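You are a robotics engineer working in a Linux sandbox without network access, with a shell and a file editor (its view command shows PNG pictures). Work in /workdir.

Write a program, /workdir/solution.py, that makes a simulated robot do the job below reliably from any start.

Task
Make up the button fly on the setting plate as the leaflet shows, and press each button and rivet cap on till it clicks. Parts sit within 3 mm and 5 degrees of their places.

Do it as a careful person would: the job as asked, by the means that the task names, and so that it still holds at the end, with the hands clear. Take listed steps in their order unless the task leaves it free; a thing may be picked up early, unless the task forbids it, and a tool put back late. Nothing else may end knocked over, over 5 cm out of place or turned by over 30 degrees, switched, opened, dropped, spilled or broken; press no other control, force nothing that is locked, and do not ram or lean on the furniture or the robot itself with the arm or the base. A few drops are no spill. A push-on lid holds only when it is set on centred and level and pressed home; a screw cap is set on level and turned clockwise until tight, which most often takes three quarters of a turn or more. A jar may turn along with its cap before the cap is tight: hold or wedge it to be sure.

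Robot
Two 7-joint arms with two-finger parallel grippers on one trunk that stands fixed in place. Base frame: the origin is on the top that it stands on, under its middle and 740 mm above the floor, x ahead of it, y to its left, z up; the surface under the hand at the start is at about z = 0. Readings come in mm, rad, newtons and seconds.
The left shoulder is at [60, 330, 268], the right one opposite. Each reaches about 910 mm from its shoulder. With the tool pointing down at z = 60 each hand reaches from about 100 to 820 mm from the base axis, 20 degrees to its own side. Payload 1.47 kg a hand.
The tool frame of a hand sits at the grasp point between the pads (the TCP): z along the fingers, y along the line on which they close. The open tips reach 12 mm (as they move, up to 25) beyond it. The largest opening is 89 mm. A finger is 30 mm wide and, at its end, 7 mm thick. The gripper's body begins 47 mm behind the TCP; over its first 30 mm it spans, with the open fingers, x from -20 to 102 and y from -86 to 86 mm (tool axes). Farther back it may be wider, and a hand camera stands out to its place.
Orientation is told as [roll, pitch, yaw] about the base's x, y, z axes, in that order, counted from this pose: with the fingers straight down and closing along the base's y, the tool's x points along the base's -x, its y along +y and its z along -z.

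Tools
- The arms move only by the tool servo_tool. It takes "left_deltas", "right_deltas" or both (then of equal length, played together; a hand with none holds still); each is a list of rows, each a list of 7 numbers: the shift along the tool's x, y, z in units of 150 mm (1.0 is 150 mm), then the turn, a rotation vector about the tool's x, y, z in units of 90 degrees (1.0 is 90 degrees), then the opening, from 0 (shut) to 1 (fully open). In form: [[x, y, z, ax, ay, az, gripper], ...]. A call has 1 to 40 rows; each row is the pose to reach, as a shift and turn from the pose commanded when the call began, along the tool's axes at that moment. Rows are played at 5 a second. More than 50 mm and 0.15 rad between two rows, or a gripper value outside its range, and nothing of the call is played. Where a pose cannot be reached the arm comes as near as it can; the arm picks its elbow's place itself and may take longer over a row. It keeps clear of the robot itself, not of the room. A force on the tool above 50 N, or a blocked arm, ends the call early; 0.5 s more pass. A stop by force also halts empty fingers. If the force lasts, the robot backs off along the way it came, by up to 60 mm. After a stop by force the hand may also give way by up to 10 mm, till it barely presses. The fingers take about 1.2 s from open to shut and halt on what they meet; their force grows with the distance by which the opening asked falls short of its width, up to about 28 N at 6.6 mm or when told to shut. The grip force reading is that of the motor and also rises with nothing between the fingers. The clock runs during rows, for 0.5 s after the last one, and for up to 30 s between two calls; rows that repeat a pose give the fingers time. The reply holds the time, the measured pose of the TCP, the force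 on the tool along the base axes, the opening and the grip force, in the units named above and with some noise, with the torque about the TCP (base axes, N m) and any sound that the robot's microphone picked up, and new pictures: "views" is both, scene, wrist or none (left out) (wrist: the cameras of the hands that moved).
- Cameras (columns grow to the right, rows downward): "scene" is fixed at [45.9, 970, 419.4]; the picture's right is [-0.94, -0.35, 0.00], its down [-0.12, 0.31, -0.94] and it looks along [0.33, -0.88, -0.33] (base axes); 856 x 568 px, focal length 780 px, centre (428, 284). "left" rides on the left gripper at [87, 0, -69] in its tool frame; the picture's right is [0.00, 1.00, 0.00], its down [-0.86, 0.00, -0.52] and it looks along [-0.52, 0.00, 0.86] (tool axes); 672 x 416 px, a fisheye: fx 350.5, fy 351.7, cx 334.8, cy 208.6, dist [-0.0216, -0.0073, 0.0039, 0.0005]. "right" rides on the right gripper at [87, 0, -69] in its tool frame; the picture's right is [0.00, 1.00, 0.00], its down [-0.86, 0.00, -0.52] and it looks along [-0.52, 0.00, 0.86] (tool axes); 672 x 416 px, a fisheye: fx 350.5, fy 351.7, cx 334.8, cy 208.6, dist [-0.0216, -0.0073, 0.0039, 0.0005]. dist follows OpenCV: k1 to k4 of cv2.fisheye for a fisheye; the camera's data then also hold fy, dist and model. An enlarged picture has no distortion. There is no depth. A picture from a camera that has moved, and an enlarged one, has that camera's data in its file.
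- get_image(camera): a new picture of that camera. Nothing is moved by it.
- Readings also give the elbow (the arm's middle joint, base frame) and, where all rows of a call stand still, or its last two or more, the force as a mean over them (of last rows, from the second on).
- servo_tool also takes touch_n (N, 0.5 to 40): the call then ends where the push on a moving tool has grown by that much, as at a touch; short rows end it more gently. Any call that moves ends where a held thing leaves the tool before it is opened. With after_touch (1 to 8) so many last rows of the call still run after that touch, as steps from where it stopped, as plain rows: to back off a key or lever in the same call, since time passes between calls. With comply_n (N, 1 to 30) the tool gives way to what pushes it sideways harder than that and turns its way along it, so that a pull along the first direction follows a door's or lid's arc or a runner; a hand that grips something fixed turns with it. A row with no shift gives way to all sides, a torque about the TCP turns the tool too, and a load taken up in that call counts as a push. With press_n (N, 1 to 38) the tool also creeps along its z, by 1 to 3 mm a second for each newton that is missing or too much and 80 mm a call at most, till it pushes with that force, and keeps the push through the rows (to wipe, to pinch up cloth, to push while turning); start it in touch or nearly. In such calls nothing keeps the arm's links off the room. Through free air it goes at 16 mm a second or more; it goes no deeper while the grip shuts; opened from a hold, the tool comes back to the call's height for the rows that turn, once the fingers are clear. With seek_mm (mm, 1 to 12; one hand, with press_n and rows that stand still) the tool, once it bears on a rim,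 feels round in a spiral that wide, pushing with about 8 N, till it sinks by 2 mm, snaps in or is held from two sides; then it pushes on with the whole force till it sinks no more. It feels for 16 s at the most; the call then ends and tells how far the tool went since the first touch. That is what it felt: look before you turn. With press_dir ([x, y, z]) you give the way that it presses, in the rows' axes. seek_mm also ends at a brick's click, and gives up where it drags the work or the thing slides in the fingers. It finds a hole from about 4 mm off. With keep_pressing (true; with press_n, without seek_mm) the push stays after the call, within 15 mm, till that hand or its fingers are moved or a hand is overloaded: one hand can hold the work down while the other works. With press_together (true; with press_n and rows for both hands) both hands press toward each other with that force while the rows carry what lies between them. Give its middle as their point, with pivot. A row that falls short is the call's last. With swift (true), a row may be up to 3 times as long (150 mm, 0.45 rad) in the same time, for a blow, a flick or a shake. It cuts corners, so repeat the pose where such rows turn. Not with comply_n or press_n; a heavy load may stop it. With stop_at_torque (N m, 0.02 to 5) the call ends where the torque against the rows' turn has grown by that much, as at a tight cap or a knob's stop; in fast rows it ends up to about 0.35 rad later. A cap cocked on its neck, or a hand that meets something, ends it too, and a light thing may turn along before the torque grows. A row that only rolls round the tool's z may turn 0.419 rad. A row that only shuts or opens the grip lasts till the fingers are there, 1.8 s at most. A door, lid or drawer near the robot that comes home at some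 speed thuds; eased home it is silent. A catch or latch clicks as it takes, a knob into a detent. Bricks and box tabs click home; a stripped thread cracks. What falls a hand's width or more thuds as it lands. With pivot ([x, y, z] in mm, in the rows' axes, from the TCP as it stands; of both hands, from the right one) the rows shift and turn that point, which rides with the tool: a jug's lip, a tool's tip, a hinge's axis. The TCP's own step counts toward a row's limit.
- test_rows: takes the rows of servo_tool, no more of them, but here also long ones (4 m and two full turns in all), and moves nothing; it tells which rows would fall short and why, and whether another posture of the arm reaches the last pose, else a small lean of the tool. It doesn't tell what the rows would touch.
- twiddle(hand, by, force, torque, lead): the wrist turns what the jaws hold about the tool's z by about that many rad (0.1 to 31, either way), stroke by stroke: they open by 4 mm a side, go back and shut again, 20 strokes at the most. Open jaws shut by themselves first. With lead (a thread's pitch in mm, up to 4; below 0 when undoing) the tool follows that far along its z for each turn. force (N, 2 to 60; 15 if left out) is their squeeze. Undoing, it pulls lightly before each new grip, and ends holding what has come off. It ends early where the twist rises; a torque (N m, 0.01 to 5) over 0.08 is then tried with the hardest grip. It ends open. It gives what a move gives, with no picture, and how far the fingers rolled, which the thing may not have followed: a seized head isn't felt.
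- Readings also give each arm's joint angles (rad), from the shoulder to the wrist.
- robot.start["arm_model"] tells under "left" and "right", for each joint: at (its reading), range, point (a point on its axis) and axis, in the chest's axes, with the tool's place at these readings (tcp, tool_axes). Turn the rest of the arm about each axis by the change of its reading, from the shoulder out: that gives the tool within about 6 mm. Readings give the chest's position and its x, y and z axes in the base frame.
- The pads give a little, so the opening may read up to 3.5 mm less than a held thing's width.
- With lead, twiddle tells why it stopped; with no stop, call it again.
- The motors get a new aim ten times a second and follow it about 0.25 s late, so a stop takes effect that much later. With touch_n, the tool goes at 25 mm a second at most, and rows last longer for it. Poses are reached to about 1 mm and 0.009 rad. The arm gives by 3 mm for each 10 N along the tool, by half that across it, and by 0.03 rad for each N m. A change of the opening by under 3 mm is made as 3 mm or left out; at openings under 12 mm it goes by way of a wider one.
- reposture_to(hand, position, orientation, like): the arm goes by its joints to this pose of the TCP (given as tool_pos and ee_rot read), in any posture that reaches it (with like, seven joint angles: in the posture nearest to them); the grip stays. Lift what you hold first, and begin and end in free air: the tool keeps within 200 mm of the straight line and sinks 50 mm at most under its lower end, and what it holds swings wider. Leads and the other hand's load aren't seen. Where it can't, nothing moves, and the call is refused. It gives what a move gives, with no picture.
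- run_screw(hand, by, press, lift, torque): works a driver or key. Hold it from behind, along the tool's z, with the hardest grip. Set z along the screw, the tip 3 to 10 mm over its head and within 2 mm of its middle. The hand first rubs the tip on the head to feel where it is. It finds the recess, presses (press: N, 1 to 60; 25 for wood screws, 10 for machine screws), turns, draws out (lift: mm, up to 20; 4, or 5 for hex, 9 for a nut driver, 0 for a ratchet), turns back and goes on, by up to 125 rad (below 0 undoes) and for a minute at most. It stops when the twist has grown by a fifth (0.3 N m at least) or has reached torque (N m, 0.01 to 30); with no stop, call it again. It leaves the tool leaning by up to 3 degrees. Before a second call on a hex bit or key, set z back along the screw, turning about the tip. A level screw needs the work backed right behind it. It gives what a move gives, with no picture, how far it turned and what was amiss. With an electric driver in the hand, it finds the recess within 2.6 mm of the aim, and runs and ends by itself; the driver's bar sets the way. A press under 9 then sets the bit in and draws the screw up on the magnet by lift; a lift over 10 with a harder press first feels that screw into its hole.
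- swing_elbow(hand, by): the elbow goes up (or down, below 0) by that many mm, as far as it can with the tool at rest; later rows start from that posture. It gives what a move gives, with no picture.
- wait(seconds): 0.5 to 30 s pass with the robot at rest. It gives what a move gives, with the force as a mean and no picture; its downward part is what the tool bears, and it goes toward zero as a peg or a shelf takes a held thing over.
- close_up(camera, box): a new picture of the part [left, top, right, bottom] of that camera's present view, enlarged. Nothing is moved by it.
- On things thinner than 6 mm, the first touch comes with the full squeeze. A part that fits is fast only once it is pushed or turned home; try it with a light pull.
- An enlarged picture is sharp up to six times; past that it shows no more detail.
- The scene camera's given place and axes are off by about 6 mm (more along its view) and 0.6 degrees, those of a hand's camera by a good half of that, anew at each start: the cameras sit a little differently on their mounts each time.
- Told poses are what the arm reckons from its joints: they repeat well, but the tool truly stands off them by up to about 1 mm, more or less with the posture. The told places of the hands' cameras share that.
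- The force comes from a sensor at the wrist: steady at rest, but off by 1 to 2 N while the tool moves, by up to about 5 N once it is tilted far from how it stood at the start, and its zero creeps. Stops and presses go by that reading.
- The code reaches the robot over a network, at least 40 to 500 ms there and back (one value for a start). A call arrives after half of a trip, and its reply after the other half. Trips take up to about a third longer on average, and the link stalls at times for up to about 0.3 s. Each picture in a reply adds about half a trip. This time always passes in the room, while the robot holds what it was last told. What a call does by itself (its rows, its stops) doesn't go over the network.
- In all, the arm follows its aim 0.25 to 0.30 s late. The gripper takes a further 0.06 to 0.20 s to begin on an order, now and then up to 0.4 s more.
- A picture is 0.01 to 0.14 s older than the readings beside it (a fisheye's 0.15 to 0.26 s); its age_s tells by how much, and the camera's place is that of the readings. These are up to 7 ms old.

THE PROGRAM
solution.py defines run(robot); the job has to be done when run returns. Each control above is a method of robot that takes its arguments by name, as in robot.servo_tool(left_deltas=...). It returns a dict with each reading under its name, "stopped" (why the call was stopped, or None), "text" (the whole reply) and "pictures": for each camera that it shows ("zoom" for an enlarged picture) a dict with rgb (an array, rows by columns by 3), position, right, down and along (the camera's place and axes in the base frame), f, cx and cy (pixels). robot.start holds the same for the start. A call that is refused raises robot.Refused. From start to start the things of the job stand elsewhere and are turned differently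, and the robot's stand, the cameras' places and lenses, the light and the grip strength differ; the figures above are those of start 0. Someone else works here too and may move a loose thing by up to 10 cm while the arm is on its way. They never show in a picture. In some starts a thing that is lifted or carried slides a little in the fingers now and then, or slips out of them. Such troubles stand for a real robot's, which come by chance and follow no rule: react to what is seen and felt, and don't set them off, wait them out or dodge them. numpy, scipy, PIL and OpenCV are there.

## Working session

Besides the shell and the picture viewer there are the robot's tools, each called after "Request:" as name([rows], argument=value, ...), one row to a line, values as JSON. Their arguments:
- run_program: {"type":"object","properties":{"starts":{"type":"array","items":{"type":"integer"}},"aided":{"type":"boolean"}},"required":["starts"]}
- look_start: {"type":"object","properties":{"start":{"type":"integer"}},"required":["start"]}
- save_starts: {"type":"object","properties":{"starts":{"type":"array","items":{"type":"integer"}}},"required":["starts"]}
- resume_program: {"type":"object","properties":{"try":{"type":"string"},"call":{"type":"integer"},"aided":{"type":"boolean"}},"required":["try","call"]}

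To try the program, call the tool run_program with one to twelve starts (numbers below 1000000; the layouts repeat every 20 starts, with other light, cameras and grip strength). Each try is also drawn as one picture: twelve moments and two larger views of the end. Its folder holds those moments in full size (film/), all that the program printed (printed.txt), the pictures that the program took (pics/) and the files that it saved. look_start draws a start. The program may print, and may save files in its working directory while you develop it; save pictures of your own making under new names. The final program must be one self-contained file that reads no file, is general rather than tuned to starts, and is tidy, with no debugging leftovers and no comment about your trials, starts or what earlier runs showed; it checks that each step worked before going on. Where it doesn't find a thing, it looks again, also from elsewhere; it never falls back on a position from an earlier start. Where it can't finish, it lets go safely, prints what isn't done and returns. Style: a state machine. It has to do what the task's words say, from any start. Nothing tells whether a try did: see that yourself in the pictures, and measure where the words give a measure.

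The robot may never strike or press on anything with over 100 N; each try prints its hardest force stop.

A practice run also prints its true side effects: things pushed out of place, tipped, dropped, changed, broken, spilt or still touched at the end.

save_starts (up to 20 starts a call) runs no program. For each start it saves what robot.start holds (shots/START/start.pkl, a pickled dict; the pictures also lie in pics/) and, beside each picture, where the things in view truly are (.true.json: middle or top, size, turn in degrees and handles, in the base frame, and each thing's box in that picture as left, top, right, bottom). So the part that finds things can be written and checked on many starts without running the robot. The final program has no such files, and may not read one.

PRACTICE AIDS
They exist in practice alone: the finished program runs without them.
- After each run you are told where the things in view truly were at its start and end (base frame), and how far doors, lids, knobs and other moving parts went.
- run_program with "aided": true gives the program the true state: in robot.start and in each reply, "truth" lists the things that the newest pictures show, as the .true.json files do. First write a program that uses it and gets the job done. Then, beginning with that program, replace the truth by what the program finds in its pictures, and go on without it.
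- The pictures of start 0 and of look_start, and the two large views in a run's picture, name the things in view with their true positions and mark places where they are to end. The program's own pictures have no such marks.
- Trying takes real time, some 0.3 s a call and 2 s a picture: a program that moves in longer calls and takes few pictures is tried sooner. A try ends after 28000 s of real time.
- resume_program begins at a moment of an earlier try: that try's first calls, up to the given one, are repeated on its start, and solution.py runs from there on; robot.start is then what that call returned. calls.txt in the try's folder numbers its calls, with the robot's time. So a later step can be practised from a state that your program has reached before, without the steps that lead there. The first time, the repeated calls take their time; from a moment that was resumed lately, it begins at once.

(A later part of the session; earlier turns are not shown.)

```bash
cd /workdir/dev; wc src/*; cat build.sh; cat src/00_head.py src/10_shapes.py
```

```text
   117    463   3537 src/00_head.py
   137    883   7320 src/10_shapes.py
   266   1726  13801 src/20_vision.py
   134    760   6107 src/30_bench.py
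   239   1516  12284 src/40_arm.py
   323   2070  17275 src/50_plan.py
   324   2154  18711 src/60_find.py
   409   1972  18798 src/70_job.py
    82    642   5032 src/90_debug.py
     5     24    214 src/91_survey.py
    18     92    746 src/92_right.py
     3     14    166 src/93_cal.py
  2057  12316 103991 total
#!/bin/bash
# usage: build.sh [debug files...]  (no args = final build)
cd /workdir/dev/src
cat 00_head.py 10_shapes.py 20_vision.py 30_bench.py 40_arm.py 50_plan.py 60_find.py 70_job.py "$@" > /workdir/solution.py
python -m py_compile /workdir/solution.py && wc -l /workdir/solution.py
"""Make up the button fly on the setting plate.

The leaflet's order is: five tacks and two rivet posts into the plate's recesses, the denim over
them, the leather patch over the posts, then five buttons and two caps pressed on till they click.

Everything is found in the hand cameras' pictures by fitting the parts' outlines to edges. A part
that has fallen over is stood up on a free spot first. `Job` is the state machine.
Lengths are in mm, angles in rad, forces in N; poses are 4 x 4 matrices in the base frame.
"""
import collections
import contextlib
import functools
import itertools

import cv2
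import numpy as np
from scipy.optimize import least_squares
from scipy.spatial.transform import Rotation

UP = np.array([0.0, 0.0, 1.0])
DOWN = np.diag([-1.0, 1.0, -1.0, 1.0])  # the tool with its fingers straight down
DEGREE = np.pi / 180
inverse = np.linalg.inv


class Setback(Exception):
    """A step did not work; the job tidies up, looks again and goes on."""


class NoWay(Setback):
    """An arm cannot be brought to where it is wanted; nothing has come to harm."""


# --------------------------------------------------------------------------------------------
# Poses
# --------------------------------------------------------------------------------------------

def length(vectors):
    return np.linalg.norm(vectors, axis=-1)


def unit(vectors):
    return vectors / (length(vectors)[..., None] + 1e-12)


def shift(offsets):
    offsets = np.asarray(offsets, float)
    poses = np.tile(np.eye(4), offsets.shape[:-1] + (1, 1))
    poses[..., :3, 3] = offsets
    return poses


def turn(axis, angles):
    poses = np.tile(np.eye(4), np.shape(angles) + (1, 1))
    i, j = {"x": (1, 2), "y": (2, 0), "z": (0, 1)}[axis]
    poses[..., i, i] = poses[..., j, j] = np.cos(angles)
    poses[..., j, i], poses[..., i, j] = np.sin(angles), -np.sin(angles)
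    return poses


def apply(poses, points):
    """The points carried by one pose, or a list of points carried by each of many poses."""
    origin = poses[:3, 3] if poses.ndim == 2 else poses[..., None, :3, 3]
    return np.asarray(points) @ np.swapaxes(poses[..., :3, :3], -1, -2) + origin


def lowest(poses, points):
    return apply(poses, points)[..., 2].min(axis=-1)


def raised(pose, height):
    return shift(height * UP) @ pose


def nudged(pose, offset, rotation, pivot):
    """The pose turned about a pivot by a rotation vector, then shifted."""
    motion = np.eye(4)
    motion[:3, :3] = Rotation.from_rotvec(rotation).as_matrix()
    return shift(pivot + offset) @ motion @ shift(-pivot) @ pose


def rotation_between(first, second):
    """The rotation vector, in base axes, that takes the first pose's axes to the second's."""
    return Rotation.from_matrix(second[:3, :3] @ first[:3, :3].T).as_rotvec()


def along(axis):
    """A pose with this z axis and a level y axis."""
    return turn("z", np.arctan2(axis[1], axis[0])) @ turn("y", np.arccos(np.clip(axis[2], -1, 1)))


def tilt_of(poses):
    return np.arccos(np.clip(poses[..., 2, 2], -1, 1))


def yaw_of(pose):
    return np.arctan2(pose[1, 0], pose[0, 0])


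def full_turn(count):
    return np.arange(count) * 2 * np.pi / count


def circle(count):
    angles = full_turn(count)
    return np.stack([np.cos(angles), np.sin(angles), np.zeros(count)], axis=1)


def grid(xs, ys, z=0.0):
    return np.stack(np.broadcast_arrays(np.asarray(xs, float)[:, None], ys, z), axis=-1)


def spread(half, step):
    count = int(round(half / step))
    return np.arange(-count, count + 1) * step


# --------------------------------------------------------------------------------------------
# The shapes of the things
# --------------------------------------------------------------------------------------------

class Turned:
    """A small metal part, round about its z axis, with its origin in its underside.

    pieces: convex profiles as (height, radius); marks: circles that show as creases;
    bands: (height, width) where the fingers can hold it; steady: the tilt from which it still
    falls upright; bite: how far the fingertips go past the first band when it is fitted.
    """

    def __init__(self, name, metal, pieces, marks=(), bands=(), steady=0.0, bite=0.0):
        self.name, self.metal, self.marks, self.bands = name, metal, marks, bands
        self.steady, self.bite = steady, bite
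        self.pieces = [np.array(piece, float) for piece in pieces]
        self.height, self.radius = np.vstack(self.pieces).max(axis=0)
        self.middle = UP * self.height / 2
        self.cloud = np.vstack([h * UP + r * circle(24) for h, r in np.vstack(self.pieces)])

    def outline(self, pose, eye):
        """Points, tangents and weights (1 on the silhouette) of the edges that the eye sees."""
        sight = unit(apply(inverse(pose), eye) - self.middle)
        points, tangents, weights = self._edges(2 * int(np.arccos(sight[2]) / DEGREE / 2) + 1)
        facing = pose @ turn("z", np.arctan2(sight[1], sight[0]))
        return apply(facing, points), tangents @ facing[:3, :3].T, weights

    @functools.lru_cache(maxsize=None)
    def _edges(self, degrees):
        across, side, sight = turn("y", degrees * DEGREE)[:3, :3].T
        points, tangents = [], []
        for piece in self.pieces:
            cloud = np.vstack([h * UP + r * circle(72) for h, r in piece])
            flat = np.stack([cloud @ across, cloud @ side], axis=1)
            hull = cv2.convexHull(flat.astype(np.float32), returnPoints=False)[:, 0]
            hull = np.append(hull, hull[0])
            run = np.append(0, np.cumsum(length(np.diff(flat[hull], axis=0))))
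            stops = np.arange(0.3, run[-1], 0.6)
            points.append(np.stack([np.interp(stops, run, c) for c in cloud[hull].T], axis=1))
            tangents.append(np.diff(cloud[hull], axis=0)[np.searchsorted(run, stops) - 1])
        on_hulls = sum(map(len, points))
        for h, r in self.marks:
            spokes = circle(int(10 * r))
            points.append(h * UP + r * spokes)
            tangents.append(np.cross(UP, spokes))
        points, tangents = np.vstack(points), np.vstack(tangents)
        depths = spread(20, 0.25)
        rays = points[:, None] + depths[:, None] * sight
        within = np.zeros(rays.shape[:2], bool)
        for piece in self.pieces:
            radius = np.interp(rays[..., 2], piece[:, 0], piece[:, 1], left=0, right=0)
            within |= (length(rays[..., :2]) < radius - 0.1) & (abs(depths) > 0.3)
        shown = ~within[:, depths > 0].any(axis=1)
        doubled = length(np.cross(points[:, None] - points, sight)) < 0.35
        shown &= ~(np.tril(doubled, -1) & shown).any(axis=1)
        weights = np.where(within.any(axis=1), 0.8, 1.0)
        weights[on_hulls:] = 0.5
        return points[shown], tangents[shown], weights[shown]


class Flat:
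    """A flat thing with its origin in its top face.

    corners: its outline, anticlockwise; frame: a closed line printed on it;
    holes, radii: the circles that show round each hole.
    """

    def __init__(self, name, thickness, corners, frame=(), holes=(), radii=(), rimmed=True):
        self.name, self.thickness, self.radii = name, thickness, radii
        self.corners = np.array([(x, y, 0.0) for x, y in corners])
        self.holes = np.array([(x, y, 0.0) for x, y in holes])
        self.cloud = np.vstack([self.corners, self.corners - thickness * UP])
        self.low, self.high = self.cloud.min(axis=0), self.cloud.max(axis=0)
        self.middle = (self.low + self.high) / 2 * (1, 1, 0)
        self.radius = length(self.high - self.middle)
        lines = [self._line(self.corners)] if rimmed else []
        lines += [self._line(np.array([(x, y, 0.0) for x, y in frame]))] if frame else []
        for hole, circles in zip(self.holes, radii):
            lines += [(hole + r * circle(36), np.cross(UP, circle(36))) for r in circles]
        self.points, self.tangents = (np.vstack(a) for a in zip(*lines))
        self.rim = np.arange(len(lines[0][0]) if rimmed else 0)

    @staticmethod
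    def _line(corners):
        sides = np.roll(corners, -1, axis=0) - corners
        counts = np.ceil(length(sides) / min(5, length(sides).sum() / 100)).astype(int)
        points = [corner + side * (np.arange(count)[:, None] + 0.5) / count
                  for corner, side, count in zip(corners, sides, counts)]
        return np.vstack(points), np.repeat(unit(sides), counts, axis=0)

    def outline(self, pose, eye):
        """Points, tangents and weights of the edges that show from the eye."""
        sight = apply(inverse(pose), eye) - self.points[self.rim]
        facing = self.rim[(np.cross(self.tangents[self.rim], UP) * sight).sum(axis=1) > 0]
        points = self.points.copy()
        points[facing] -= self.thickness * UP
        return apply(pose, points), self.tangents @ pose[:3, :3].T, np.ones(len(points))


def oblong(x0, x1, y0, y1):
    return [(x0, y0), (x1, y0), (x1, y1), (x0, y1)]


TACK = Turned("tack", "steel", [[(0, 6), (1.5, 6)], [(1.5, 1.5), (9.3, 1.5), (12, 0.35)]],
              marks=[(0, 6), (1.5, 6)],
              bands=[(6.5, 3), (0.75, 12)], steady=45 * DEGREE, bite=3.0)
POST = Turned("rivet post", "copper", [[(0, 5), (1.5, 5)], [(1.5, 1.5), (11.2, 1.5), (14, 0.3)]],
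              marks=[(0, 5), (1.5, 5)],
              bands=[(6.5, 3), (0.75, 10)], steady=35 * DEGREE, bite=3.0)
BUTTON = Turned("button", "brass",
                [[(0, 4.75), (6, 4.75)], [(6, 8.2), (7.2, 9.5), (10, 9.5), (10.6, 8.7)]],
                marks=[(0, 4.75), (0, 2.7), (10, 9.5), (10.6, 8.7), (10.6, 7.45), (10.6, 2.8)],
                bands=[(8.5, 19), (0.6, 9.5)], steady=18 * DEGREE, bite=4.5)
CAP = Turned("rivet cap", "copper",
             [[(0, 5.9), (3, 5.55)], [(3, 5.55), (3.4, 6), (6.2, 6), (7, 5.2)]],
             marks=[(0, 5.9), (0, 2.7), (6.2, 6), (7, 5.2), (7, 3.95), (7, 2.75)],
             bands=[(4.5, 12), (2, 12)], steady=35 * DEGREE, bite=2.7)

ROW = [(0, -38.0 * k) for k in range(5)]
PAIR = [(-45.0, 0), (-87.0, 0)]
RECESS = 2.0
PLATE = Flat("setting plate", 12, oblong(-115, 34, -185, 34), holes=ROW + PAIR,
             radii=[(8.3, 9.5)] * 5 + [(7.3, 8.5)] * 2, rimmed=False)
DENIM = Flat("denim", 4, [(-21, -175), (21, -175), (21, 21), (-112, 21), (-112, -21), (-21, -21)],
             holes=ROW + PAIR, radii=[(2.8, 3.7)] * 7)
PATCH = Flat("leather patch", 3, oblong(-34, 34, -17, 17), holes=[(-21, 0), (21, 0)],
             radii=[(2.6,)] * 2)
MAT = Flat("mat", 9, oblong(-150, 150, -338, 338), frame=oblong(-147, 147, -335, 335))
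LEAFLET = Flat("leaflet", 3, oblong(0, 300, -210, 210))
FINGERTIPS = Flat("shut fingertips", 0, oblong(0, 14, -6.1, 6.1))
LEAFLET_SLOPE = 60 * DEGREE
PLATE_TOP = MAT.thickness + PLATE.thickness
SMALL = (TACK, POST, BUTTON, CAP)
PINS = (TACK, POST)
SHAFTS = {pin: Turned(pin.name, pin.metal, pin.pieces[1:]) for pin in PINS}
```

```bash
cd /workdir/dev; cat src/30_bench.py src/40_arm.py
```

```text
# --------------------------------------------------------------------------------------------
# What stands where
# --------------------------------------------------------------------------------------------

class Block:
    """A box between two corners of a frame, with its upright edges rounded."""

    def __init__(self, frame, low, high, rounding=0.0):
        low, high = np.array(low, float), np.array(high, float)
        self.to_own = inverse(frame @ shift((low + high) / 2))
        self.half, self.rounding = (high - low) / 2, rounding

    def distance(self, points):
        beyond = abs(apply(self.to_own, points)) - self.half
        x, y, z = beyond[..., 0] + self.rounding, beyond[..., 1] + self.rounding, beyond[..., 2]
        return self._joined(self._joined(x, y) - self.rounding, z)

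    @staticmethod
    def _joined(a, b):
        return np.where((a > 0) & (b > 0), np.sqrt(a * a + b * b), np.maximum(a, b))

    def hides(self, eye, points):
        start = apply(self.to_own, points)
        way = apply(self.to_own, eye) - start + 1e-9
        first, second = (-self.half - start) / way, (self.half - start) / way
        enter, leave = np.minimum(first, second).max(axis=-1), np.maximum(first, second).min(axis=-1)
        crossed = (enter < leave) & (leave > 0) & (enter < 1)
        if not self.rounding or not crossed.any():
            return crossed
        nearest = -(start * way)[..., :2].sum(axis=-1) / (way ** 2)[..., :2].sum(axis=-1)
        nearest = np.clip(nearest, np.maximum(enter, 0), np.minimum(leave, 1))
        return crossed & (self.distance(points + nearest[..., None] * (eye - points)) < 0.01)


def pillar(frame, radius, bottom, top):
    return Block(frame, (-radius, -radius, bottom), (radius, radius, top), radius)


class Solids:
    def __init__(self, blocks):
        self.blocks = list(blocks)

    def distance(self, points):
        return functools.reduce(np.minimum, (block.distance(points) for block in self.blocks))

    def hide(self, eye, points):
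        points = points + 1.5 * unit(eye - points)
        return np.any([block.hides(eye, points) for block in self.blocks], axis=0)

    def near(self, point, reach):
        return Solids(block for block in self.blocks if block.distance(point) < reach)


class Part:
    """A thing of the job: its pose, and the views that this rests on."""

    def __init__(self, shape, pose, views=()):
        self.shape, self.pose, self.views = shape, pose, list(views)

    @property
    def middle(self):
        return apply(self.pose, self.shape.middle)

    def blocks(self):
        if self.shape is DENIM:
            return [Block(self.pose, (-21, -175, -4), (21, 21, 0)),
                    Block(self.pose, (-112, -21, -4), (21, 21, 0))]
        if self.shape in SMALL:
            return [pillar(self.pose, piece[:, 1].max(), piece[0, 0], piece[-1, 0])
                    for piece in self.shape.pieces]
        return [Block(self.pose, self.shape.low, self.shape.high)]


# The wooden rests on which the denim and the patch are laid out, as x and y spans under them.
RESTS = {DENIM: [(-25, 25, -92, -84), (-25, 25, -3, 5), (-109, -59, -8, 0)],
         PATCH: [(-18, -11, -24, 24), (11, 18, -24, 24)]}
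REST_TOPS = {DENIM: MAT.thickness + 14, PATCH: MAT.thickness + 12}
FAR = 2000.0


class Bench:
    """The table, the robot's stand, and everything that has been found on the table."""

    def __init__(self, shoulders):
        base = np.eye(4)
        self.stand = [pillar(base, 20, 0, FAR), pillar(base, 48, 0, 60),
                      Block(base, (-110, -32, 45), (88, 32, 105))]
        for x, y, z in shoulders:
            self.stand += [pillar(shift((x, y, 0)), 66, 0, 14), pillar(shift((x, y, 0)), 48, 0, z)]
        self.fixed = self.stand + [Block(base, (-FAR, -FAR, -FAR), (FAR, FAR, 0))]
        # The arms keep within these bounds, where the room's walls may stand.
        self.bounds = [Block(base, (-FAR, -FAR, 0), (FAR, shoulders[:, 1].min() - 160, FAR)),
                       Block(base, (700, -FAR, 0), (FAR, FAR, FAR))]
        self.plate = self.mat = self.leaflet = None
        self.rests, self.loose, self.fitted = [], [], []
        self.homes = {}  # where the denim and the patch were first found

    def furniture(self):
        found = [thing for thing in (self.plate, self.mat, self.leaflet) if thing]
        return self.fixed + self.rests + [block for thing in found for block in thing.blocks()]

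    def blocks(self, without=None):
        parts = [part for part in self.loose + self.fitted if part is not without]
        return self.furniture() + self.bounds + [b for part in parts for b in part.blocks()]

    def supports(self, without=None):
        """All that a small part can lie on or be hidden by."""
        flat = [part for part in self.loose + self.fitted
                if part.shape not in SMALL and part is not without]
        return Solids(self.furniture() + [block for part in flat for block in part.blocks()])

    def level_at(self, points):
        """The height of the surface at these points."""
        heights = np.arange(0, 30.5, 0.5)
        column = np.asarray(points)[..., None, :] * (1, 1, 0) + (heights[:, None] - 0.25) * UP
        level = Solids(block for block in self.supports().blocks if abs(block.to_own[2, 2]) > 0.9)
        return ((level.distance(column) < 0) * heights).max(axis=-1)

    def hit(self, eye, point):
        """Where a small part would be that shows at this point."""
        sight = (eye - point) / (eye - point)[2]
        line = point + np.outer(np.arange(36, 4, -1) - point[2], sight)
        return line[(self.supports().distance(line - 5.5 * UP) < 0).argmax()]

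    def add(self, part):
        self.loose.append(part)
        shape = part.shape
        if shape in RESTS and shape not in self.homes:
            self.homes[shape] = part.pose
            if abs(part.middle[2] - shape.thickness - REST_TOPS[shape]) < 1:
                self.rests += [Block(part.pose, (x0, y0, -20), (x1, y1, -shape.thickness))
                               for x0, x1, y0, y1 in RESTS[shape]]


# --------------------------------------------------------------------------------------------
# The arms
# --------------------------------------------------------------------------------------------

FULL_OPENING = 89.0
FINGER_HALF = 15.0
FINGER_THICKNESS = 7.0
TOUCH = 2.0


def finger_reach(opening):
    """How far the fingertips stand out beyond the TCP; they swing on 55 mm links."""
    return np.sqrt(55.0 ** 2 - (opening / 2 - 8.5) ** 2) - 29.6


TIP_FACE = shift((FINGER_HALF, 0, finger_reach(0) - 1.25)) @ turn("y", np.pi / 2)  # as it shows


def finger_points(shut, opening):
    """Points, in the tool frame, on the space that the fingertips sweep between two openings."""
    outline = ([(x, 0) for x in np.linspace(-FINGER_HALF, FINGER_HALF, 11)]
               + [(x, back) for x in (-FINGER_HALF, 0, FINGER_HALF) for back in (2, 4.5, 7, 10, 15)])
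    faces = [(shut / 2, shut), ((shut + opening) / 4 + FINGER_THICKNESS / 2, shut),
             (opening / 2 + FINGER_THICKNESS, opening)]
    return np.array([(x, side * y, finger_reach(width) - back)
                     for x, back in outline for y, width in faces for side in (-1, 1)])


def hand_balls(opening):
    """Centres and radii, in the tool frame, of balls that cover the hand above its fingertips."""
    tip, gap = finger_reach(opening), opening / 2
    half = [(8, gap + 7, tip - 25, 8), (-8, gap + 7, tip - 25, 8), (8, gap + 9, tip - 41, 9),
            (-8, gap + 9, tip - 41, 9), (0, gap + 22, tip - 62, 19), (0, 30, -75, 26),
            (0, 16, -108, 39), (-47, 9, -95, 10), (-47, 9, -108, 10), (-47, 9, -121, 10),
            (0, 42, -170, 14)]
    balls = np.array([(x, side * y, z, r) for x, y, z, r in half for side in (-1, 1)]
                     + [(93, 0, -87, 23), (65, 0, -110, 16)])
    return balls[:, :3], balls[:, 3]


def hand_screens(pose, opening):
    """The blocks with which the hand hides things from its own camera."""
    tip, gap = finger_reach(opening), opening / 2 - 0.25
    sizes = [(FINGER_HALF + 0.4, 8, 0.4), (FINGER_HALF + 1, 15, -16), (22, 50, -46)]
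    return [Block(pose @ turn("z", side), (-x, gap, -200), (x, gap + thickness, tip + end))
            for x, thickness, end in sizes for side in (0, np.pi)]


class Chain:
    """An arm's joints and links. It solves for postures with the elbow upright."""

    RADII = np.array([54, 52, 50, 52, 54, 54, 48, 50, 46, 38, 44, 44, 46, 42, 41])
    ELBOW, WRIST = 4, 12  # the first ball of the forearm, and of the wrist

    def __init__(self, model, chest):
        self.at, self.limits = np.array(model["at"]), np.array(model["range"])
        self.points = apply(chest, model["point"])
        self.axes = unit(np.array(model["axis"]) @ chest[:3, :3].T)
        self.tool = shift(model["tcp"])
        self.tool[:3, :3] = np.array(model["tool_axes"]).T
        self.tool = chest @ self.tool
        self.shoulder = self.points[1]

    def forward(self, joints):
        """For rows of joint angles: the tool's poses, and a point and the axis of each joint."""
        carried = np.tile(np.eye(4), (len(joints), 1, 1))
        points, axes = [], []
        for angles, point, axis in zip((joints - self.at).T, self.points, self.axes):
            points.append(carried[:, :3, :3] @ point + carried[:, :3, 3])
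            axes.append(carried[:, :3, :3] @ axis)
            frame = shift(point) @ along(axis)
            carried = carried @ frame @ turn("z", angles) @ inverse(frame)
        return carried @ self.tool, np.stack(points, axis=1), np.stack(axes, axis=1)

    def solve(self, goals):
        """Joint angles for these tool poses, and whether each is within the arm's range."""
        way = goals[:, :3, 3] - 150 * goals[:, :3, 2] - self.shoulder
        joints = np.tile([0, 0.2, 0, 2.1, 0, 0.85, 0], (len(goals), 1))
        joints[:, 0] = np.arctan2(way[:, 1], way[:, 0]) * np.sign(self.axes[0, 2])
        used = [0, 1, 3, 4, 5]
        for _ in range(16):
            tools, points, axes = self.forward(joints)
            tcp, pointing = tools[:, None, :3, 3], tools[:, None, :3, 2]
            rates = np.concatenate([np.cross(axes, tcp - points) / 300, np.cross(axes, pointing)],
                                   axis=2)[:, used]
            error = np.hstack([(goals - tools)[:, :3, 3] / 300, (goals - tools)[:, :3, 2]])
            change = np.linalg.solve(rates @ rates.transpose(0, 2, 1) + 1e-3 * np.eye(5),
                                     rates @ error[..., None])[..., 0]
            joints[:, used] += change / np.maximum(1, 2.5 * abs(change).max(axis=1))[:, None]
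        wanted = (tools[:, :3, :2] * goals[:, :3, :1]).sum(axis=1)
        roll_sense = np.sign(self.axes[6] @ self.tool[:3, 2])
        joints[:, 6] = np.arctan2(wanted[:, 1], wanted[:, 0]) * roll_sense
        within = (joints > self.limits[:, 0] + 0.14) & (joints < self.limits[:, 1] - 0.14)
        return joints, within.all(axis=1) & (length(error) < 0.004) & (joints[:, 3] > 0.7)

    def balls(self, joints):
        """The tool's poses, and the centres of balls (RADII) that cover the links."""
        tools, points, axes = self.forward(joints)
        shoulder, top, elbow, wrist, flange = (points[:, k] for k in (1, 2, 3, 4, 6))
        out = axes * np.sign(self.shoulder[1])  # the housings bulge to the side
        upper, tool = unit(top - shoulder), tools[:, :3, 2]
        fore = axes[:, 4] * np.sign((axes[:, 4] * (wrist - elbow)).sum(axis=1))[:, None]
        return tools, np.stack([
            shoulder, shoulder - 75 * out[:, 1], shoulder + 90 * upper - 65 * out[:, 1],
            shoulder + 180 * upper, elbow, elbow + 80 * out[:, 3],
            wrist - 250 * fore + 65 * out[:, 3], wrist - 180 * fore,
            wrist - 120 * fore + 20 * out[:, 5], wrist - 60 * fore + 65 * out[:, 5],
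            wrist + 60 * out[:, 5], wrist, flange - 105 * tool, flange - 50 * tool, flange], axis=1)

    def blocks(self, joints):
        return [pillar(shift(centre), radius, -radius, radius)
                for centre, radius in zip(self.balls(joints[None])[1][0], self.RADII)]


def told_camera(picture):
    pose = shift(picture["position"])
    axes = np.array([picture["right"], picture["down"], picture["along"]]).T
    pose[:3, :3] = Rotation.from_matrix(axes).as_matrix()
    return pose


class Arm:
    """One arm: its readings, its moves and its camera.

    `aim` is the best guess of the pose last commanded, from which rows are counted.
    `bias` carries the arm's own readings into the frame that both arms share.
    """

    def __init__(self, robot, side):
        self.robot, self.side = robot, side
        chest = shift(robot.start["chest position"])
        chest[:3, :3] = np.array(robot.start["chest axes"]).T
        self.chain = Chain(robot.start["arm_model"][side], chest)
        self.bias, self.load = np.zeros(3), np.zeros((0, 3))
        self.clicked = self.parked = False
        self._read(robot.start)
        self.aim, self.opening = self.pose, min(self.width, FULL_OPENING)
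        self.lens = robot.start["pictures"][side]
        self.mount = self.told_mount = inverse(self.pose) @ told_camera(self.lens)

    def _read(self, reply):
        def reading(name):
            return np.array(reply[f"{self.side}_{name}"], float)

        self.pose = shift(reading("tool_pos") + self.bias)
        self.pose[:3, :3] = Rotation.from_euler("xyz", reading("ee_rot")).as_matrix() @ DOWN[:3, :3]
        self.joints, self.force = reading("joint angles"), reading("contact_force")
        self.width = float(reading("width"))
        sounds = " ".join(line for line in reply["text"].splitlines() if "heard" in line)
        self.clicked = self.clicked or "snap" in sounds or "click" in sounds

    def correct(self, offset):
        """Shift the frame in which this arm's readings are taken."""
        self.bias = self.bias + offset
        self.pose, self.aim = shift(offset) @ self.pose, shift(offset) @ self.aim

    def _call(self, control, **arguments):
        try:
            return getattr(self.robot, control)(**arguments)
        except self.robot.Refused as refusal:
            raise NoWay(f"{control} was refused: {refusal}") from refusal

    def move(self, *legs, opening=None, hold=0, touch=None, trim=0.3):
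        """Go straight through the legs, each (pose, mm a row). Tells whether a touch ended it.

        trim: the share of this move's miss that the next one makes up for; 0 for a hand under load.
        """
        self.opening = self.opening if opening is None else opening
        poses, start = [], self.aim
        for goal, step in legs:
            way, rotation = (goal - start)[:3, 3], rotation_between(start, goal)
            count = int(np.ceil(max(length(way) / step, length(rotation) / 0.1, 1)))
            poses += [nudged(start, way * k / count, rotation * k / count, start[:3, 3])
                      for k in range(1, count + 1)]
            start = goal
        rows = [np.r_[relative[:3, 3] / 150, rotation_between(np.eye(4), relative) / (np.pi / 2),
                      self.opening / FULL_OPENING].tolist()
                for relative in inverse(self.aim) @ np.array(poses + [start] * hold or [start])]
        reply = self._call("servo_tool", **{f"{self.side}_deltas": rows},
                           **({"touch_n": touch} if touch else {}))
        self._read(reply)
        stopped = reply["stopped"] or ""
        miss = (self.pose - start)[:3, 3]
        if stopped or (length(miss) > 4 and trim):
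            self.aim = self.pose
            if touch and "as much as was asked" in stopped:
                return True
            raise Setback(stopped or f"the {self.side} hand fell short")
        self.aim = nudged(start, trim * miss, trim * rotation_between(start, self.pose), start[:3, 3])
        return False

    def descend(self, pose, halts, step):
        """Come down on a pose till something is touched, halting at these heights to steer."""
        for height in halts:
            if self.move((raised(pose, height), 3), touch=TOUCH, trim=0.7):
                return
        self.move((raised(pose, halts[-1] - step), 1), (raised(pose, -2.5), step), touch=TOUCH)

    def swing(self, goal, joints):
        """Go by the joints to this pose, in the posture given."""
        angles = Rotation.from_matrix((goal @ DOWN)[:3, :3]).as_euler("xyz")
        self.parked = False
        reply = self._call("reposture_to", hand=self.side, like=joints.tolist(),
                           position=(goal[:3, 3] - self.bias).tolist(), orientation=angles.tolist())
        self._read(reply)
        self.aim = goal
        if reply["stopped"] or length((self.pose - goal)[:3, 3]) > 5:
            self.aim = self.pose
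            raise Setback(reply["stopped"] or f"the {self.side} arm fell short")

    def rest(self):
        """Let the arm come to rest, and read it again."""
        self._read(self._call("wait", seconds=0.5))

    def shot(self, points=None, margin=0.0):
        """A picture, whole or enlarged round the points, with the tool's pose as it was read."""
        if points is None:
            picture = self._call("get_image", camera=self.side)["pictures"][self.side]
        else:
            rays = apply(inverse(self.pose @ self.mount), np.reshape(points, (-1, 3)))
            pixels = pixels_of(self.lens, rays)
            pad = 1.1 * margin * self.lens["f"] / length(rays).min()
            size = np.array(self.lens["rgb"].shape[1::-1])
            span = np.clip(np.ptp(pixels, axis=0) + 2 * pad, 112, size)
            corner = np.clip((pixels.min(axis=0) + pixels.max(axis=0) - span) / 2, 0, size - span)
            box = np.r_[corner, corner + span].astype(int).tolist()
            picture = self._call("close_up", camera=self.side, box=box)["pictures"]["zoom"]
        tool = told_camera(picture) @ inverse(self.told_mount)  # finer than the angles read
        tool[:3, 3] = self.pose[:3, 3] - self.bias
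        self.pose = shift(self.bias) @ tool
        return picture, tool, self.joints, self.width

    def view(self, shot, screens):
        picture, tool, joints, width = shot
        tool = shift(self.bias) @ tool
        return View(picture, tool @ self.mount,
                    Solids(screens + hand_screens(tool, width) + self.chain.blocks(joints)))
```

```bash
cd /workdir/dev; cat src/50_plan.py
```

```text
# --------------------------------------------------------------------------------------------
# Planning moves and grips
# --------------------------------------------------------------------------------------------

CLUTTER_TOP = 38.0  # nothing that lies on the table is higher
BODY_MARGIN = 21.0  # the robot refuses to come nearer to itself
HOVER = 50.0  # the height of the fingertips, or of what they hold, between jobs
PARKED = {"left": (0.85, 0.1, -1.22, 1.5, 0.0, 1.65), "right": (1.25, 0.1, -1.22, 1.5, 0.0, 1.65)}
SET_DOWNS = DOWN @ turn("y", np.radians(np.arange(-23, 68, 5)))  # above 0 the camera is on top


def opening_for(width):
    return max(width + 8, 14) if width < 25 else width + 13


def release_costs(shape, in_hand, width):
    """For each of the SET_DOWNS: how far a small part held like this is from standing."""
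    tips = [(side * FINGER_HALF, 0, finger_reach(width)) for side in (-1, 1)]
    tilts = tilt_of(SET_DOWNS @ in_hand)
    falls = np.maximum(0, lowest(SET_DOWNS @ in_hand, shape.cloud) - lowest(SET_DOWNS, tips))
    return (12 * (tilts > shape.steady) + 12 * tilts + 40 * np.maximum(0, tilts - np.pi / 2)
            + 0.6 * falls + 4 * np.maximum(0, falls - 5))


def holds_of_turned(shape, direct):
    """Ways to hold a small part: square on to fit it, or else to stand it up somewhere."""
    if direct:
        asides = (9, 10.5) if shape in PINS else (0, 3, -3, 6, -6, 9, -9, 11, -11)
        choices = itertools.product(shape.bands[:1], [0.0], asides, [shape.bite, shape.bite - 1])
    else:
        asides = (0, 4, -4, 7, -7, 9, -9, 10.5, -10.5, 11.5, -11.5, 12.5, -12.5)
        choices = itertools.product(shape.bands, spread(np.pi, 5 * DEGREE), asides, (2.3, 3, 4, 5.5))
    for (height, width), pitch, aside, bite in choices:
        tool = (shift(height * UP) @ DOWN @ turn("y", pitch)
                @ shift((-aside, 0, bite - finger_reach(width))))
        cloud = apply(inverse(tool), shape.cloud)
        x, y, z = cloud.T
        if ((abs(x) < FINGER_HALF + 0.7) & (abs(y) > width / 2 + 0.2) & (z < 26)).any():
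            continue  # a wider part of it would come between the pads
        if direct:
            cost = 0.15 * abs(aside - asides[0]) + 3 * (shape.bite - bite)
        else:
            cost = (15 + release_costs(shape, inverse(tool), width).min() + abs(pitch)
                    + 0.5 * max(0, abs(aside) - 9) + 2 * max(0, 3 - bite))
        yield tool, width, cost


def holds_of_flat(shape):
    """Ways to hold the denim or the patch by two opposite edges."""
    if shape is DENIM:
        spans = [(0, 42, y, abs(y + 57) / 20) for y in (-57, -45, -76, -120)]
    else:
        spans = [(0, 68, y, abs(y) / 4) for y in (0, 7, -7, 14, -14, 20, -20)]
        spans += [(np.pi / 2, 34, y, 3 + abs(y) / 4) for y in (0, 12, -12)]
    for (yaw, width, along_it, cost), way, past in itertools.product(spans, (-1, 1), (1.2, 0.2, -0.6)):
        tool = (turn("z", yaw) @ shift((0, along_it, finger_reach(width) - shape.thickness - past))
                @ turn("z", way * np.pi / 2) @ DOWN)
        yield tool, width, cost + 3 * (1.2 - past)


@functools.lru_cache(maxsize=None)
def holds_of(shape, direct):
    """Tool poses in the part's frame, with their widths and costs."""
    holds = holds_of_turned(shape, direct) if shape in SMALL else holds_of_flat(shape)
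    return [np.array(column) for column in zip(*holds)]


class Grip:
    """A way to take a part; it is direct if the part can be fitted without setting it down."""

    def __init__(self, arm, part, pose, hover, width, cost):
        self.arm, self.part, self.pose, self.hover = arm, part, pose, hover
        self.width, self.cost, self.direct = width, cost, False


class Obstacles(Solids):
    """All that an arm must not touch, and of that what belongs to the robot's own body."""

    def __init__(self, things, body):
        super().__init__(dict.fromkeys(things + body))
        self.body = Solids(body)


class Planner:
    """Chooses poses that an arm reaches with room to spare, and takes it there.

    One arm works at a time; the other waits in its parked posture.
    """

    def __init__(self, bench, arms):
        self.bench, self.arms = bench, arms
        self.tried = []  # grips made so far; one that failed is not chosen again at once
        self.shunned = {arm: [] for arm in arms}  # postures to which no way was found

    def other(self, arm):
        return next(other for other in self.arms if other is not arm)

    @staticmethod
    def parking(arm):
        return np.append(PARKED[arm.side], np.clip(arm.joints[6], -2.6, 2.6))

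    def obstacles(self, arm, without=None, as_it_stands=False):
        """What this arm must keep clear of, with the other arm parked or as it stands."""
        other = self.other(arm)
        joints = other.joints if as_it_stands or other.parked else self.parking(other)
        hand = Block(other.chain.forward(joints[None])[0][0], (-40, -86, -150), (105, 86, 25), 30)
        return Obstacles(self.bench.blocks(without),
                         self.bench.stand + other.chain.blocks(joints) + [hand])

    @staticmethod
    def room(arm, joints, solids, opening):
        """The tool's poses in these postures, and the room to spare round the hand and links."""
        tools, links = arm.chain.balls(joints)
        centres, radii = hand_balls(opening)
        moving = np.hstack([links[:, Chain.ELBOW:], apply(tools, centres)])
        sizes = np.append(Chain.RADII[Chain.ELBOW:], radii)
        margins = np.where(np.arange(len(sizes)) < len(sizes) - len(radii), 10, 2)
        from_body = solids.body.distance(moving)
        upper_arm = length(moving[:, :, None] - links[:, None, :Chain.ELBOW]) - Chain.RADII[:Chain.ELBOW]
        tail = slice(Chain.WRIST - Chain.ELBOW, None)
        from_body[:, tail] = np.minimum(from_body, upper_arm.min(axis=2))[:, tail]
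        room = np.minimum(solids.distance(moving) - margins, from_body - BODY_MARGIN) - sizes
        return tools, room.min(axis=1)

    def reach(self, arm, poses, solids, opening):
        """Postures for these poses, and the effort of each: infinite where there is none."""
        joints, solved = arm.chain.solve(poses)
        swing, elbow, wrist = joints[:, 0], joints[:, 3], abs(joints[:, 5])
        strain = 8 * np.maximum(0, [swing - 1.6, elbow - 2.8, 1.1 - elbow, 0.2 - wrist]).sum(axis=0)
        effort = 0.5 * abs(joints - arm.joints).max(axis=1) + strain
        for posture in self.shunned[arm]:
            effort += 10 * (abs(joints - posture).max(axis=1) < 0.4)
        free = solved & (self.room(arm, joints, solids, opening)[1] > 0)
        return joints, np.where(free, effort, np.inf)

    def route(self, arm, end):
        """Postures to pass through on the way to this one."""
        solids = self.obstacles(arm, as_it_stands=True)
        tips = np.vstack([finger_points(arm.width, arm.width)[::6], arm.load])

        def spare(joints):
            tools, room = self.room(arm, joints, solids, arm.width)
            points = apply(tools, tips)
            gaps = np.minimum(solids.distance(points) - 6, points[..., 2] - CLUTTER_TOP - 4)
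            return tools, np.minimum(room, gaps.min(axis=1))

        ends = np.array([arm.joints, end, (arm.joints + end) / 2])
        tools, room = spare(ends)
        allowed = min(0, room[0] - 1, room[1] - 1)
        tools[2, 2, 3] = tools[:2, 2, 3].mean()
        raised, solved = arm.chain.solve(
            (shift(np.outer((12, 50, 120, 220), UP))[:, None] @ tools).reshape(-1, 4, 4))
        neutral = [(swing, 0, 0, 2.0, 0, 1.14, roll) for swing in (0.3, 0.9) for roll in ends[:, 6]]
        stops = np.vstack([raised[solved], neutral])
        stops = np.vstack([ends[:2], stops[spare(stops)[1] > 0]])
        heights = arm.chain.forward(stops)[0][:, 2, 3]
        costs = abs(stops[:, None] - stops).max(axis=2) + 0.5 + heights / 200

        @functools.lru_cache(maxsize=None)
        def is_clear(first, second):
            count = 3 + int(abs(stops[first] - stops[second]).max() / 0.05)
            passed, gaps = spare(np.linspace(stops[first], stops[second], count))
            places = passed[:, :3, 3]
            stray = length(places - np.linspace(places[0], places[-1], count)).max()
            sink = min(heights[first], heights[second]) - places[:, 2].min()
            return gaps.min() >= allowed and stray < 160 and sink < 35

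        paths = [list(zip((0, *vias), (*vias, 1))) for count in range(4)
                 for vias in itertools.permutations(range(2, len(stops)), count)]
        for legs in sorted(paths, key=lambda legs: sum(costs[leg] for leg in legs)):
            if all(is_clear(*leg) for leg in legs):
                return [stops[second] for _, second in legs[:-1]]
        raise NoWay(f"no free way for the {arm.side} arm")

    def _go(self, arm, goal, joints):
        for via in self.route(arm, joints):
            arm.swing(arm.chain.forward(via[None])[0][0], via)
        arm.swing(goal, joints)

    def park(self, arm):
        if not arm.parked:
            joints = self.parking(arm)
            self._go(arm, arm.chain.forward(joints[None])[0][0], joints)
            arm.parked = True

    def travel(self, arm, goal):
        self.park(self.other(arm))
        joints = arm.chain.solve(goal[None])[0][0]
        try:
            self._go(arm, goal, joints)
        except NoWay:
            self.shunned[arm].append(joints)
            raise

    def look_at(self, point, distance, slant, penalty=None, arms=None):
        """Bring a camera to see a point from this far and this slant; gives the arm that does.

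        penalty(eyes, joints) adds a cost to each viewpoint.
        """
        for _ in range(3):
            arm, pose = self._viewpoint(point, distance, slant, penalty, arms or self.arms)
            with contextlib.suppress(NoWay):
                self.travel(arm, pose)
                arm.rest()
                return arm
        raise NoWay("there is no way to a viewpoint")

    def _viewpoint(self, point, distance, slant, penalty, arms):
        yaws, sights = (a.ravel() for a in np.meshgrid(full_turn(24), np.radians((7, 15, 24))))
        rays = distance * np.stack([-np.sin(sights), 0 * sights, np.cos(sights)], axis=1)
        choices = []
        for arm in arms:
            poses = (shift(point) @ turn("z", yaws) @ DOWN @ turn("y", sights - slant)
                     @ shift(-arm.mount[:3, 3] - rays))
            solids = self.obstacles(arm)
            joints, costs = self.reach(arm, poses, solids, arm.width)
            eyes, tips = (poses @ arm.mount)[:, :3, 3], apply(poses, finger_points(0, arm.width))
            costs += abs(sights - slant) + 3 * (sights.max() - sights) + 5 * arm.parked
            costs += 3 * self.bench.supports().hide(eyes, point)
            costs += penalty(eyes, joints) if penalty else 0
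            costs[np.minimum(solids.distance(tips) - 12, tips[..., 2] - HOVER).min(axis=1) < 0] = np.inf
            choices.append((costs.min(), arm, poses[costs.argmin()]))
        cost, arm, pose = min(choices, key=lambda choice: choice[0])
        if not np.isfinite(cost):
            raise NoWay("no camera can be brought to see that place")
        return arm, pose

    def grip(self, arm, part, direct):
        """The best way for this arm to take the part, or None."""
        holds, widths, costs = holds_of(part.shape, direct)
        frames = part.pose[None]
        if part.shape in SMALL:
            upright = tilt_of(part.pose) < 0.01
            frame = turn("z", yaw_of(self.bench.mat.pose)) if upright else along(part.pose[:3, 2])
            spins = full_turn(24 if upright and not direct else 72)
            frames = shift(part.pose[:3, 3]) @ frame @ turn("z", spins)
        poses = (frames[:, None] @ holds).reshape(-1, 4, 4)
        lean, roll = tilt_of(poses @ DOWN), abs(poses[:, 2, 1])
        costs = np.tile(costs, len(frames)) + 2 * lean + 8 * roll
        keep = (lean < (25 if direct else 50) * DEGREE) & (roll < 0.35)
        if not keep.any():
            return None
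        poses, widths, costs = poses[keep], np.tile(widths, len(frames))[keep], costs[keep]
        for old in self.tried:
            costs += 5 * (length((poses - old)[:, :3, 3]) < 5) * (poses[:, :3, 0] @ old[:3, 0] > 0.9)
        backs = np.maximum(25, (HOVER - lowest(poses, finger_points(17, 17)[::6])) / -poses[:, 2, 2])
        if part.shape not in SMALL:
            backs += 45
        hovers = poses @ shift(np.outer(-backs, UP))

        solids = self.obstacles(arm, part)
        _, samples, like = np.unique(np.rint(100 * poses[:, :3, :3].reshape(-1, 9)).astype(int),
                                     axis=0, return_index=True, return_inverse=True)
        efforts = sum(self.reach(arm, stops[samples], solids, opening_for(widths.max()))[1]
                      for stops in (poses, hovers)) / 2
        eyes = (hovers[samples] @ arm.mount)[:, :3, 3]
        efforts += 1.5 * self.bench.supports(part).hide(
            eyes[:, None], apply(part.pose, part.shape.cloud)).mean(axis=1) ** 0.5
        costs += efforts[like.ravel()]

        nearby, best = solids.near(part.middle, part.shape.radius + 45), None
        for width in np.unique(widths):
            fingers = finger_points(width, opening_for(width))
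            fingers = np.vstack([fingers, fingers[::3] - 14 * UP])
            order = np.flatnonzero((widths == width) & np.isfinite(costs))
            order = order[np.argsort(costs[order])]
            for chunk in np.split(order, np.arange(200, len(order), 200)):
                if not len(chunk) or (best and best.cost < costs[chunk[0]]):
                    break
                gaps = nearby.distance(apply(poses[chunk], fingers)).min(axis=1)
                totals = np.where(gaps > 0.4, costs[chunk] + np.maximum(0, 2.2 - gaps) ** 2, np.inf)
                if totals.min() < (best.cost if best else np.inf):
                    k = chunk[totals.argmin()]
                    best = Grip(arm, part, poses[k], hovers[k], width, totals.min())
        return best

    def lowering(self, arm, poses, cloud, opening, costs=0.0):
        """Of these poses, the best to come straight down to, as (cost, pose, pose above it)."""
        low = lowest(poses, np.vstack([cloud, finger_points(opening, opening)]))
        hovers = shift(np.outer(np.maximum(HOVER - low, 20), UP)) @ poses
        solids = self.obstacles(arm)
        costs = costs + sum(self.reach(arm, stops, solids, opening)[1] for stops in (poses, hovers)) / 2
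        return costs.min(), poses[costs.argmin()], hovers[costs.argmin()]

    def fitting(self, arm, shape, seat, in_hand, width):
        """How this arm can put the part that it holds like this in its seat."""
        spins = full_turn(36 if shape in SMALL else 2 if shape is PATCH else 1)
        poses = seat @ turn("z", spins) @ inverse(in_hand)
        beside = [block for part in self.bench.loose + self.bench.fitted for block in part.blocks()
                  if part.shape in SMALL and length((part.pose - seat)[:2, 3]) > 8]
        fingers = apply(poses, finger_points(width, opening_for(width)))
        costs = 4 * np.maximum(0, 3 - Solids(self.bench.fixed + beside).distance(fingers).min(axis=1))
        if shape in (BUTTON, CAP):  # the arm gives way outward under load: let a pad take that
            costs += 2 * abs(poses[:, :3, 0] @ unit((seat[:3, 3] - arm.chain.shoulder) * (1, 1, 0)))
        return self.lowering(arm, poses, apply(in_hand, shape.cloud), width, costs)

    def setting_down(self, arm, shape, in_hand):
        """How this arm can put down what it holds: a small part as upright as can be."""
        if shape not in SMALL:
            return self.fitting(arm, shape, self.bench.homes[shape], in_hand, arm.width)
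        spots = apply(self.bench.mat.pose, grid(spread(120, 20), spread(300, 20)).reshape(-1, 3))
        spots[:, 2] = self.bench.level_at(spots)
        even = (self.bench.level_at(spots[:, None] + 28 * circle(8)) == spots[:, 2:]).all(axis=1)
        things = [block for part in self.bench.loose + self.bench.fitted for block in part.blocks()]
        things += Part(DENIM, self.bench.plate.pose).blocks() + self.bench.rests
        space = Solids(things).distance(spots)
        ranges = np.array([length((spots - other.chain.shoulder)[:, :2]) for other in self.arms])
        costs = (np.maximum(0, abs(ranges - 480) - 130).sum(axis=0) / 20
                 + np.maximum(0, 55 - space) / 6 + 99 * (~even | (space < 22)))
        chosen = []
        for k in np.argsort(costs):
            if costs[k] < 99 and all(length(spots[k] - spots[other]) > 50 for other in chosen):
                chosen.append(k)
        releases = release_costs(shape, in_hand, arm.width)
        spot, yaw, lean = (a.ravel() for a in
                           np.meshgrid(chosen[:8], full_turn(24), np.argsort(releases)[:5]))
        poses = turn("z", yaw) @ SET_DOWNS[lean] @ shift(-apply(in_hand, shape.middle))
        cloud = apply(in_hand, shape.cloud)
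        low = lowest(poses, np.vstack([cloud, finger_points(arm.width, arm.width)]))
        poses = shift(spots[spot] - np.outer(low, UP)) @ poses
        return self.lowering(arm, poses, cloud, arm.width + 12, costs[spot] + releases[lean])
```

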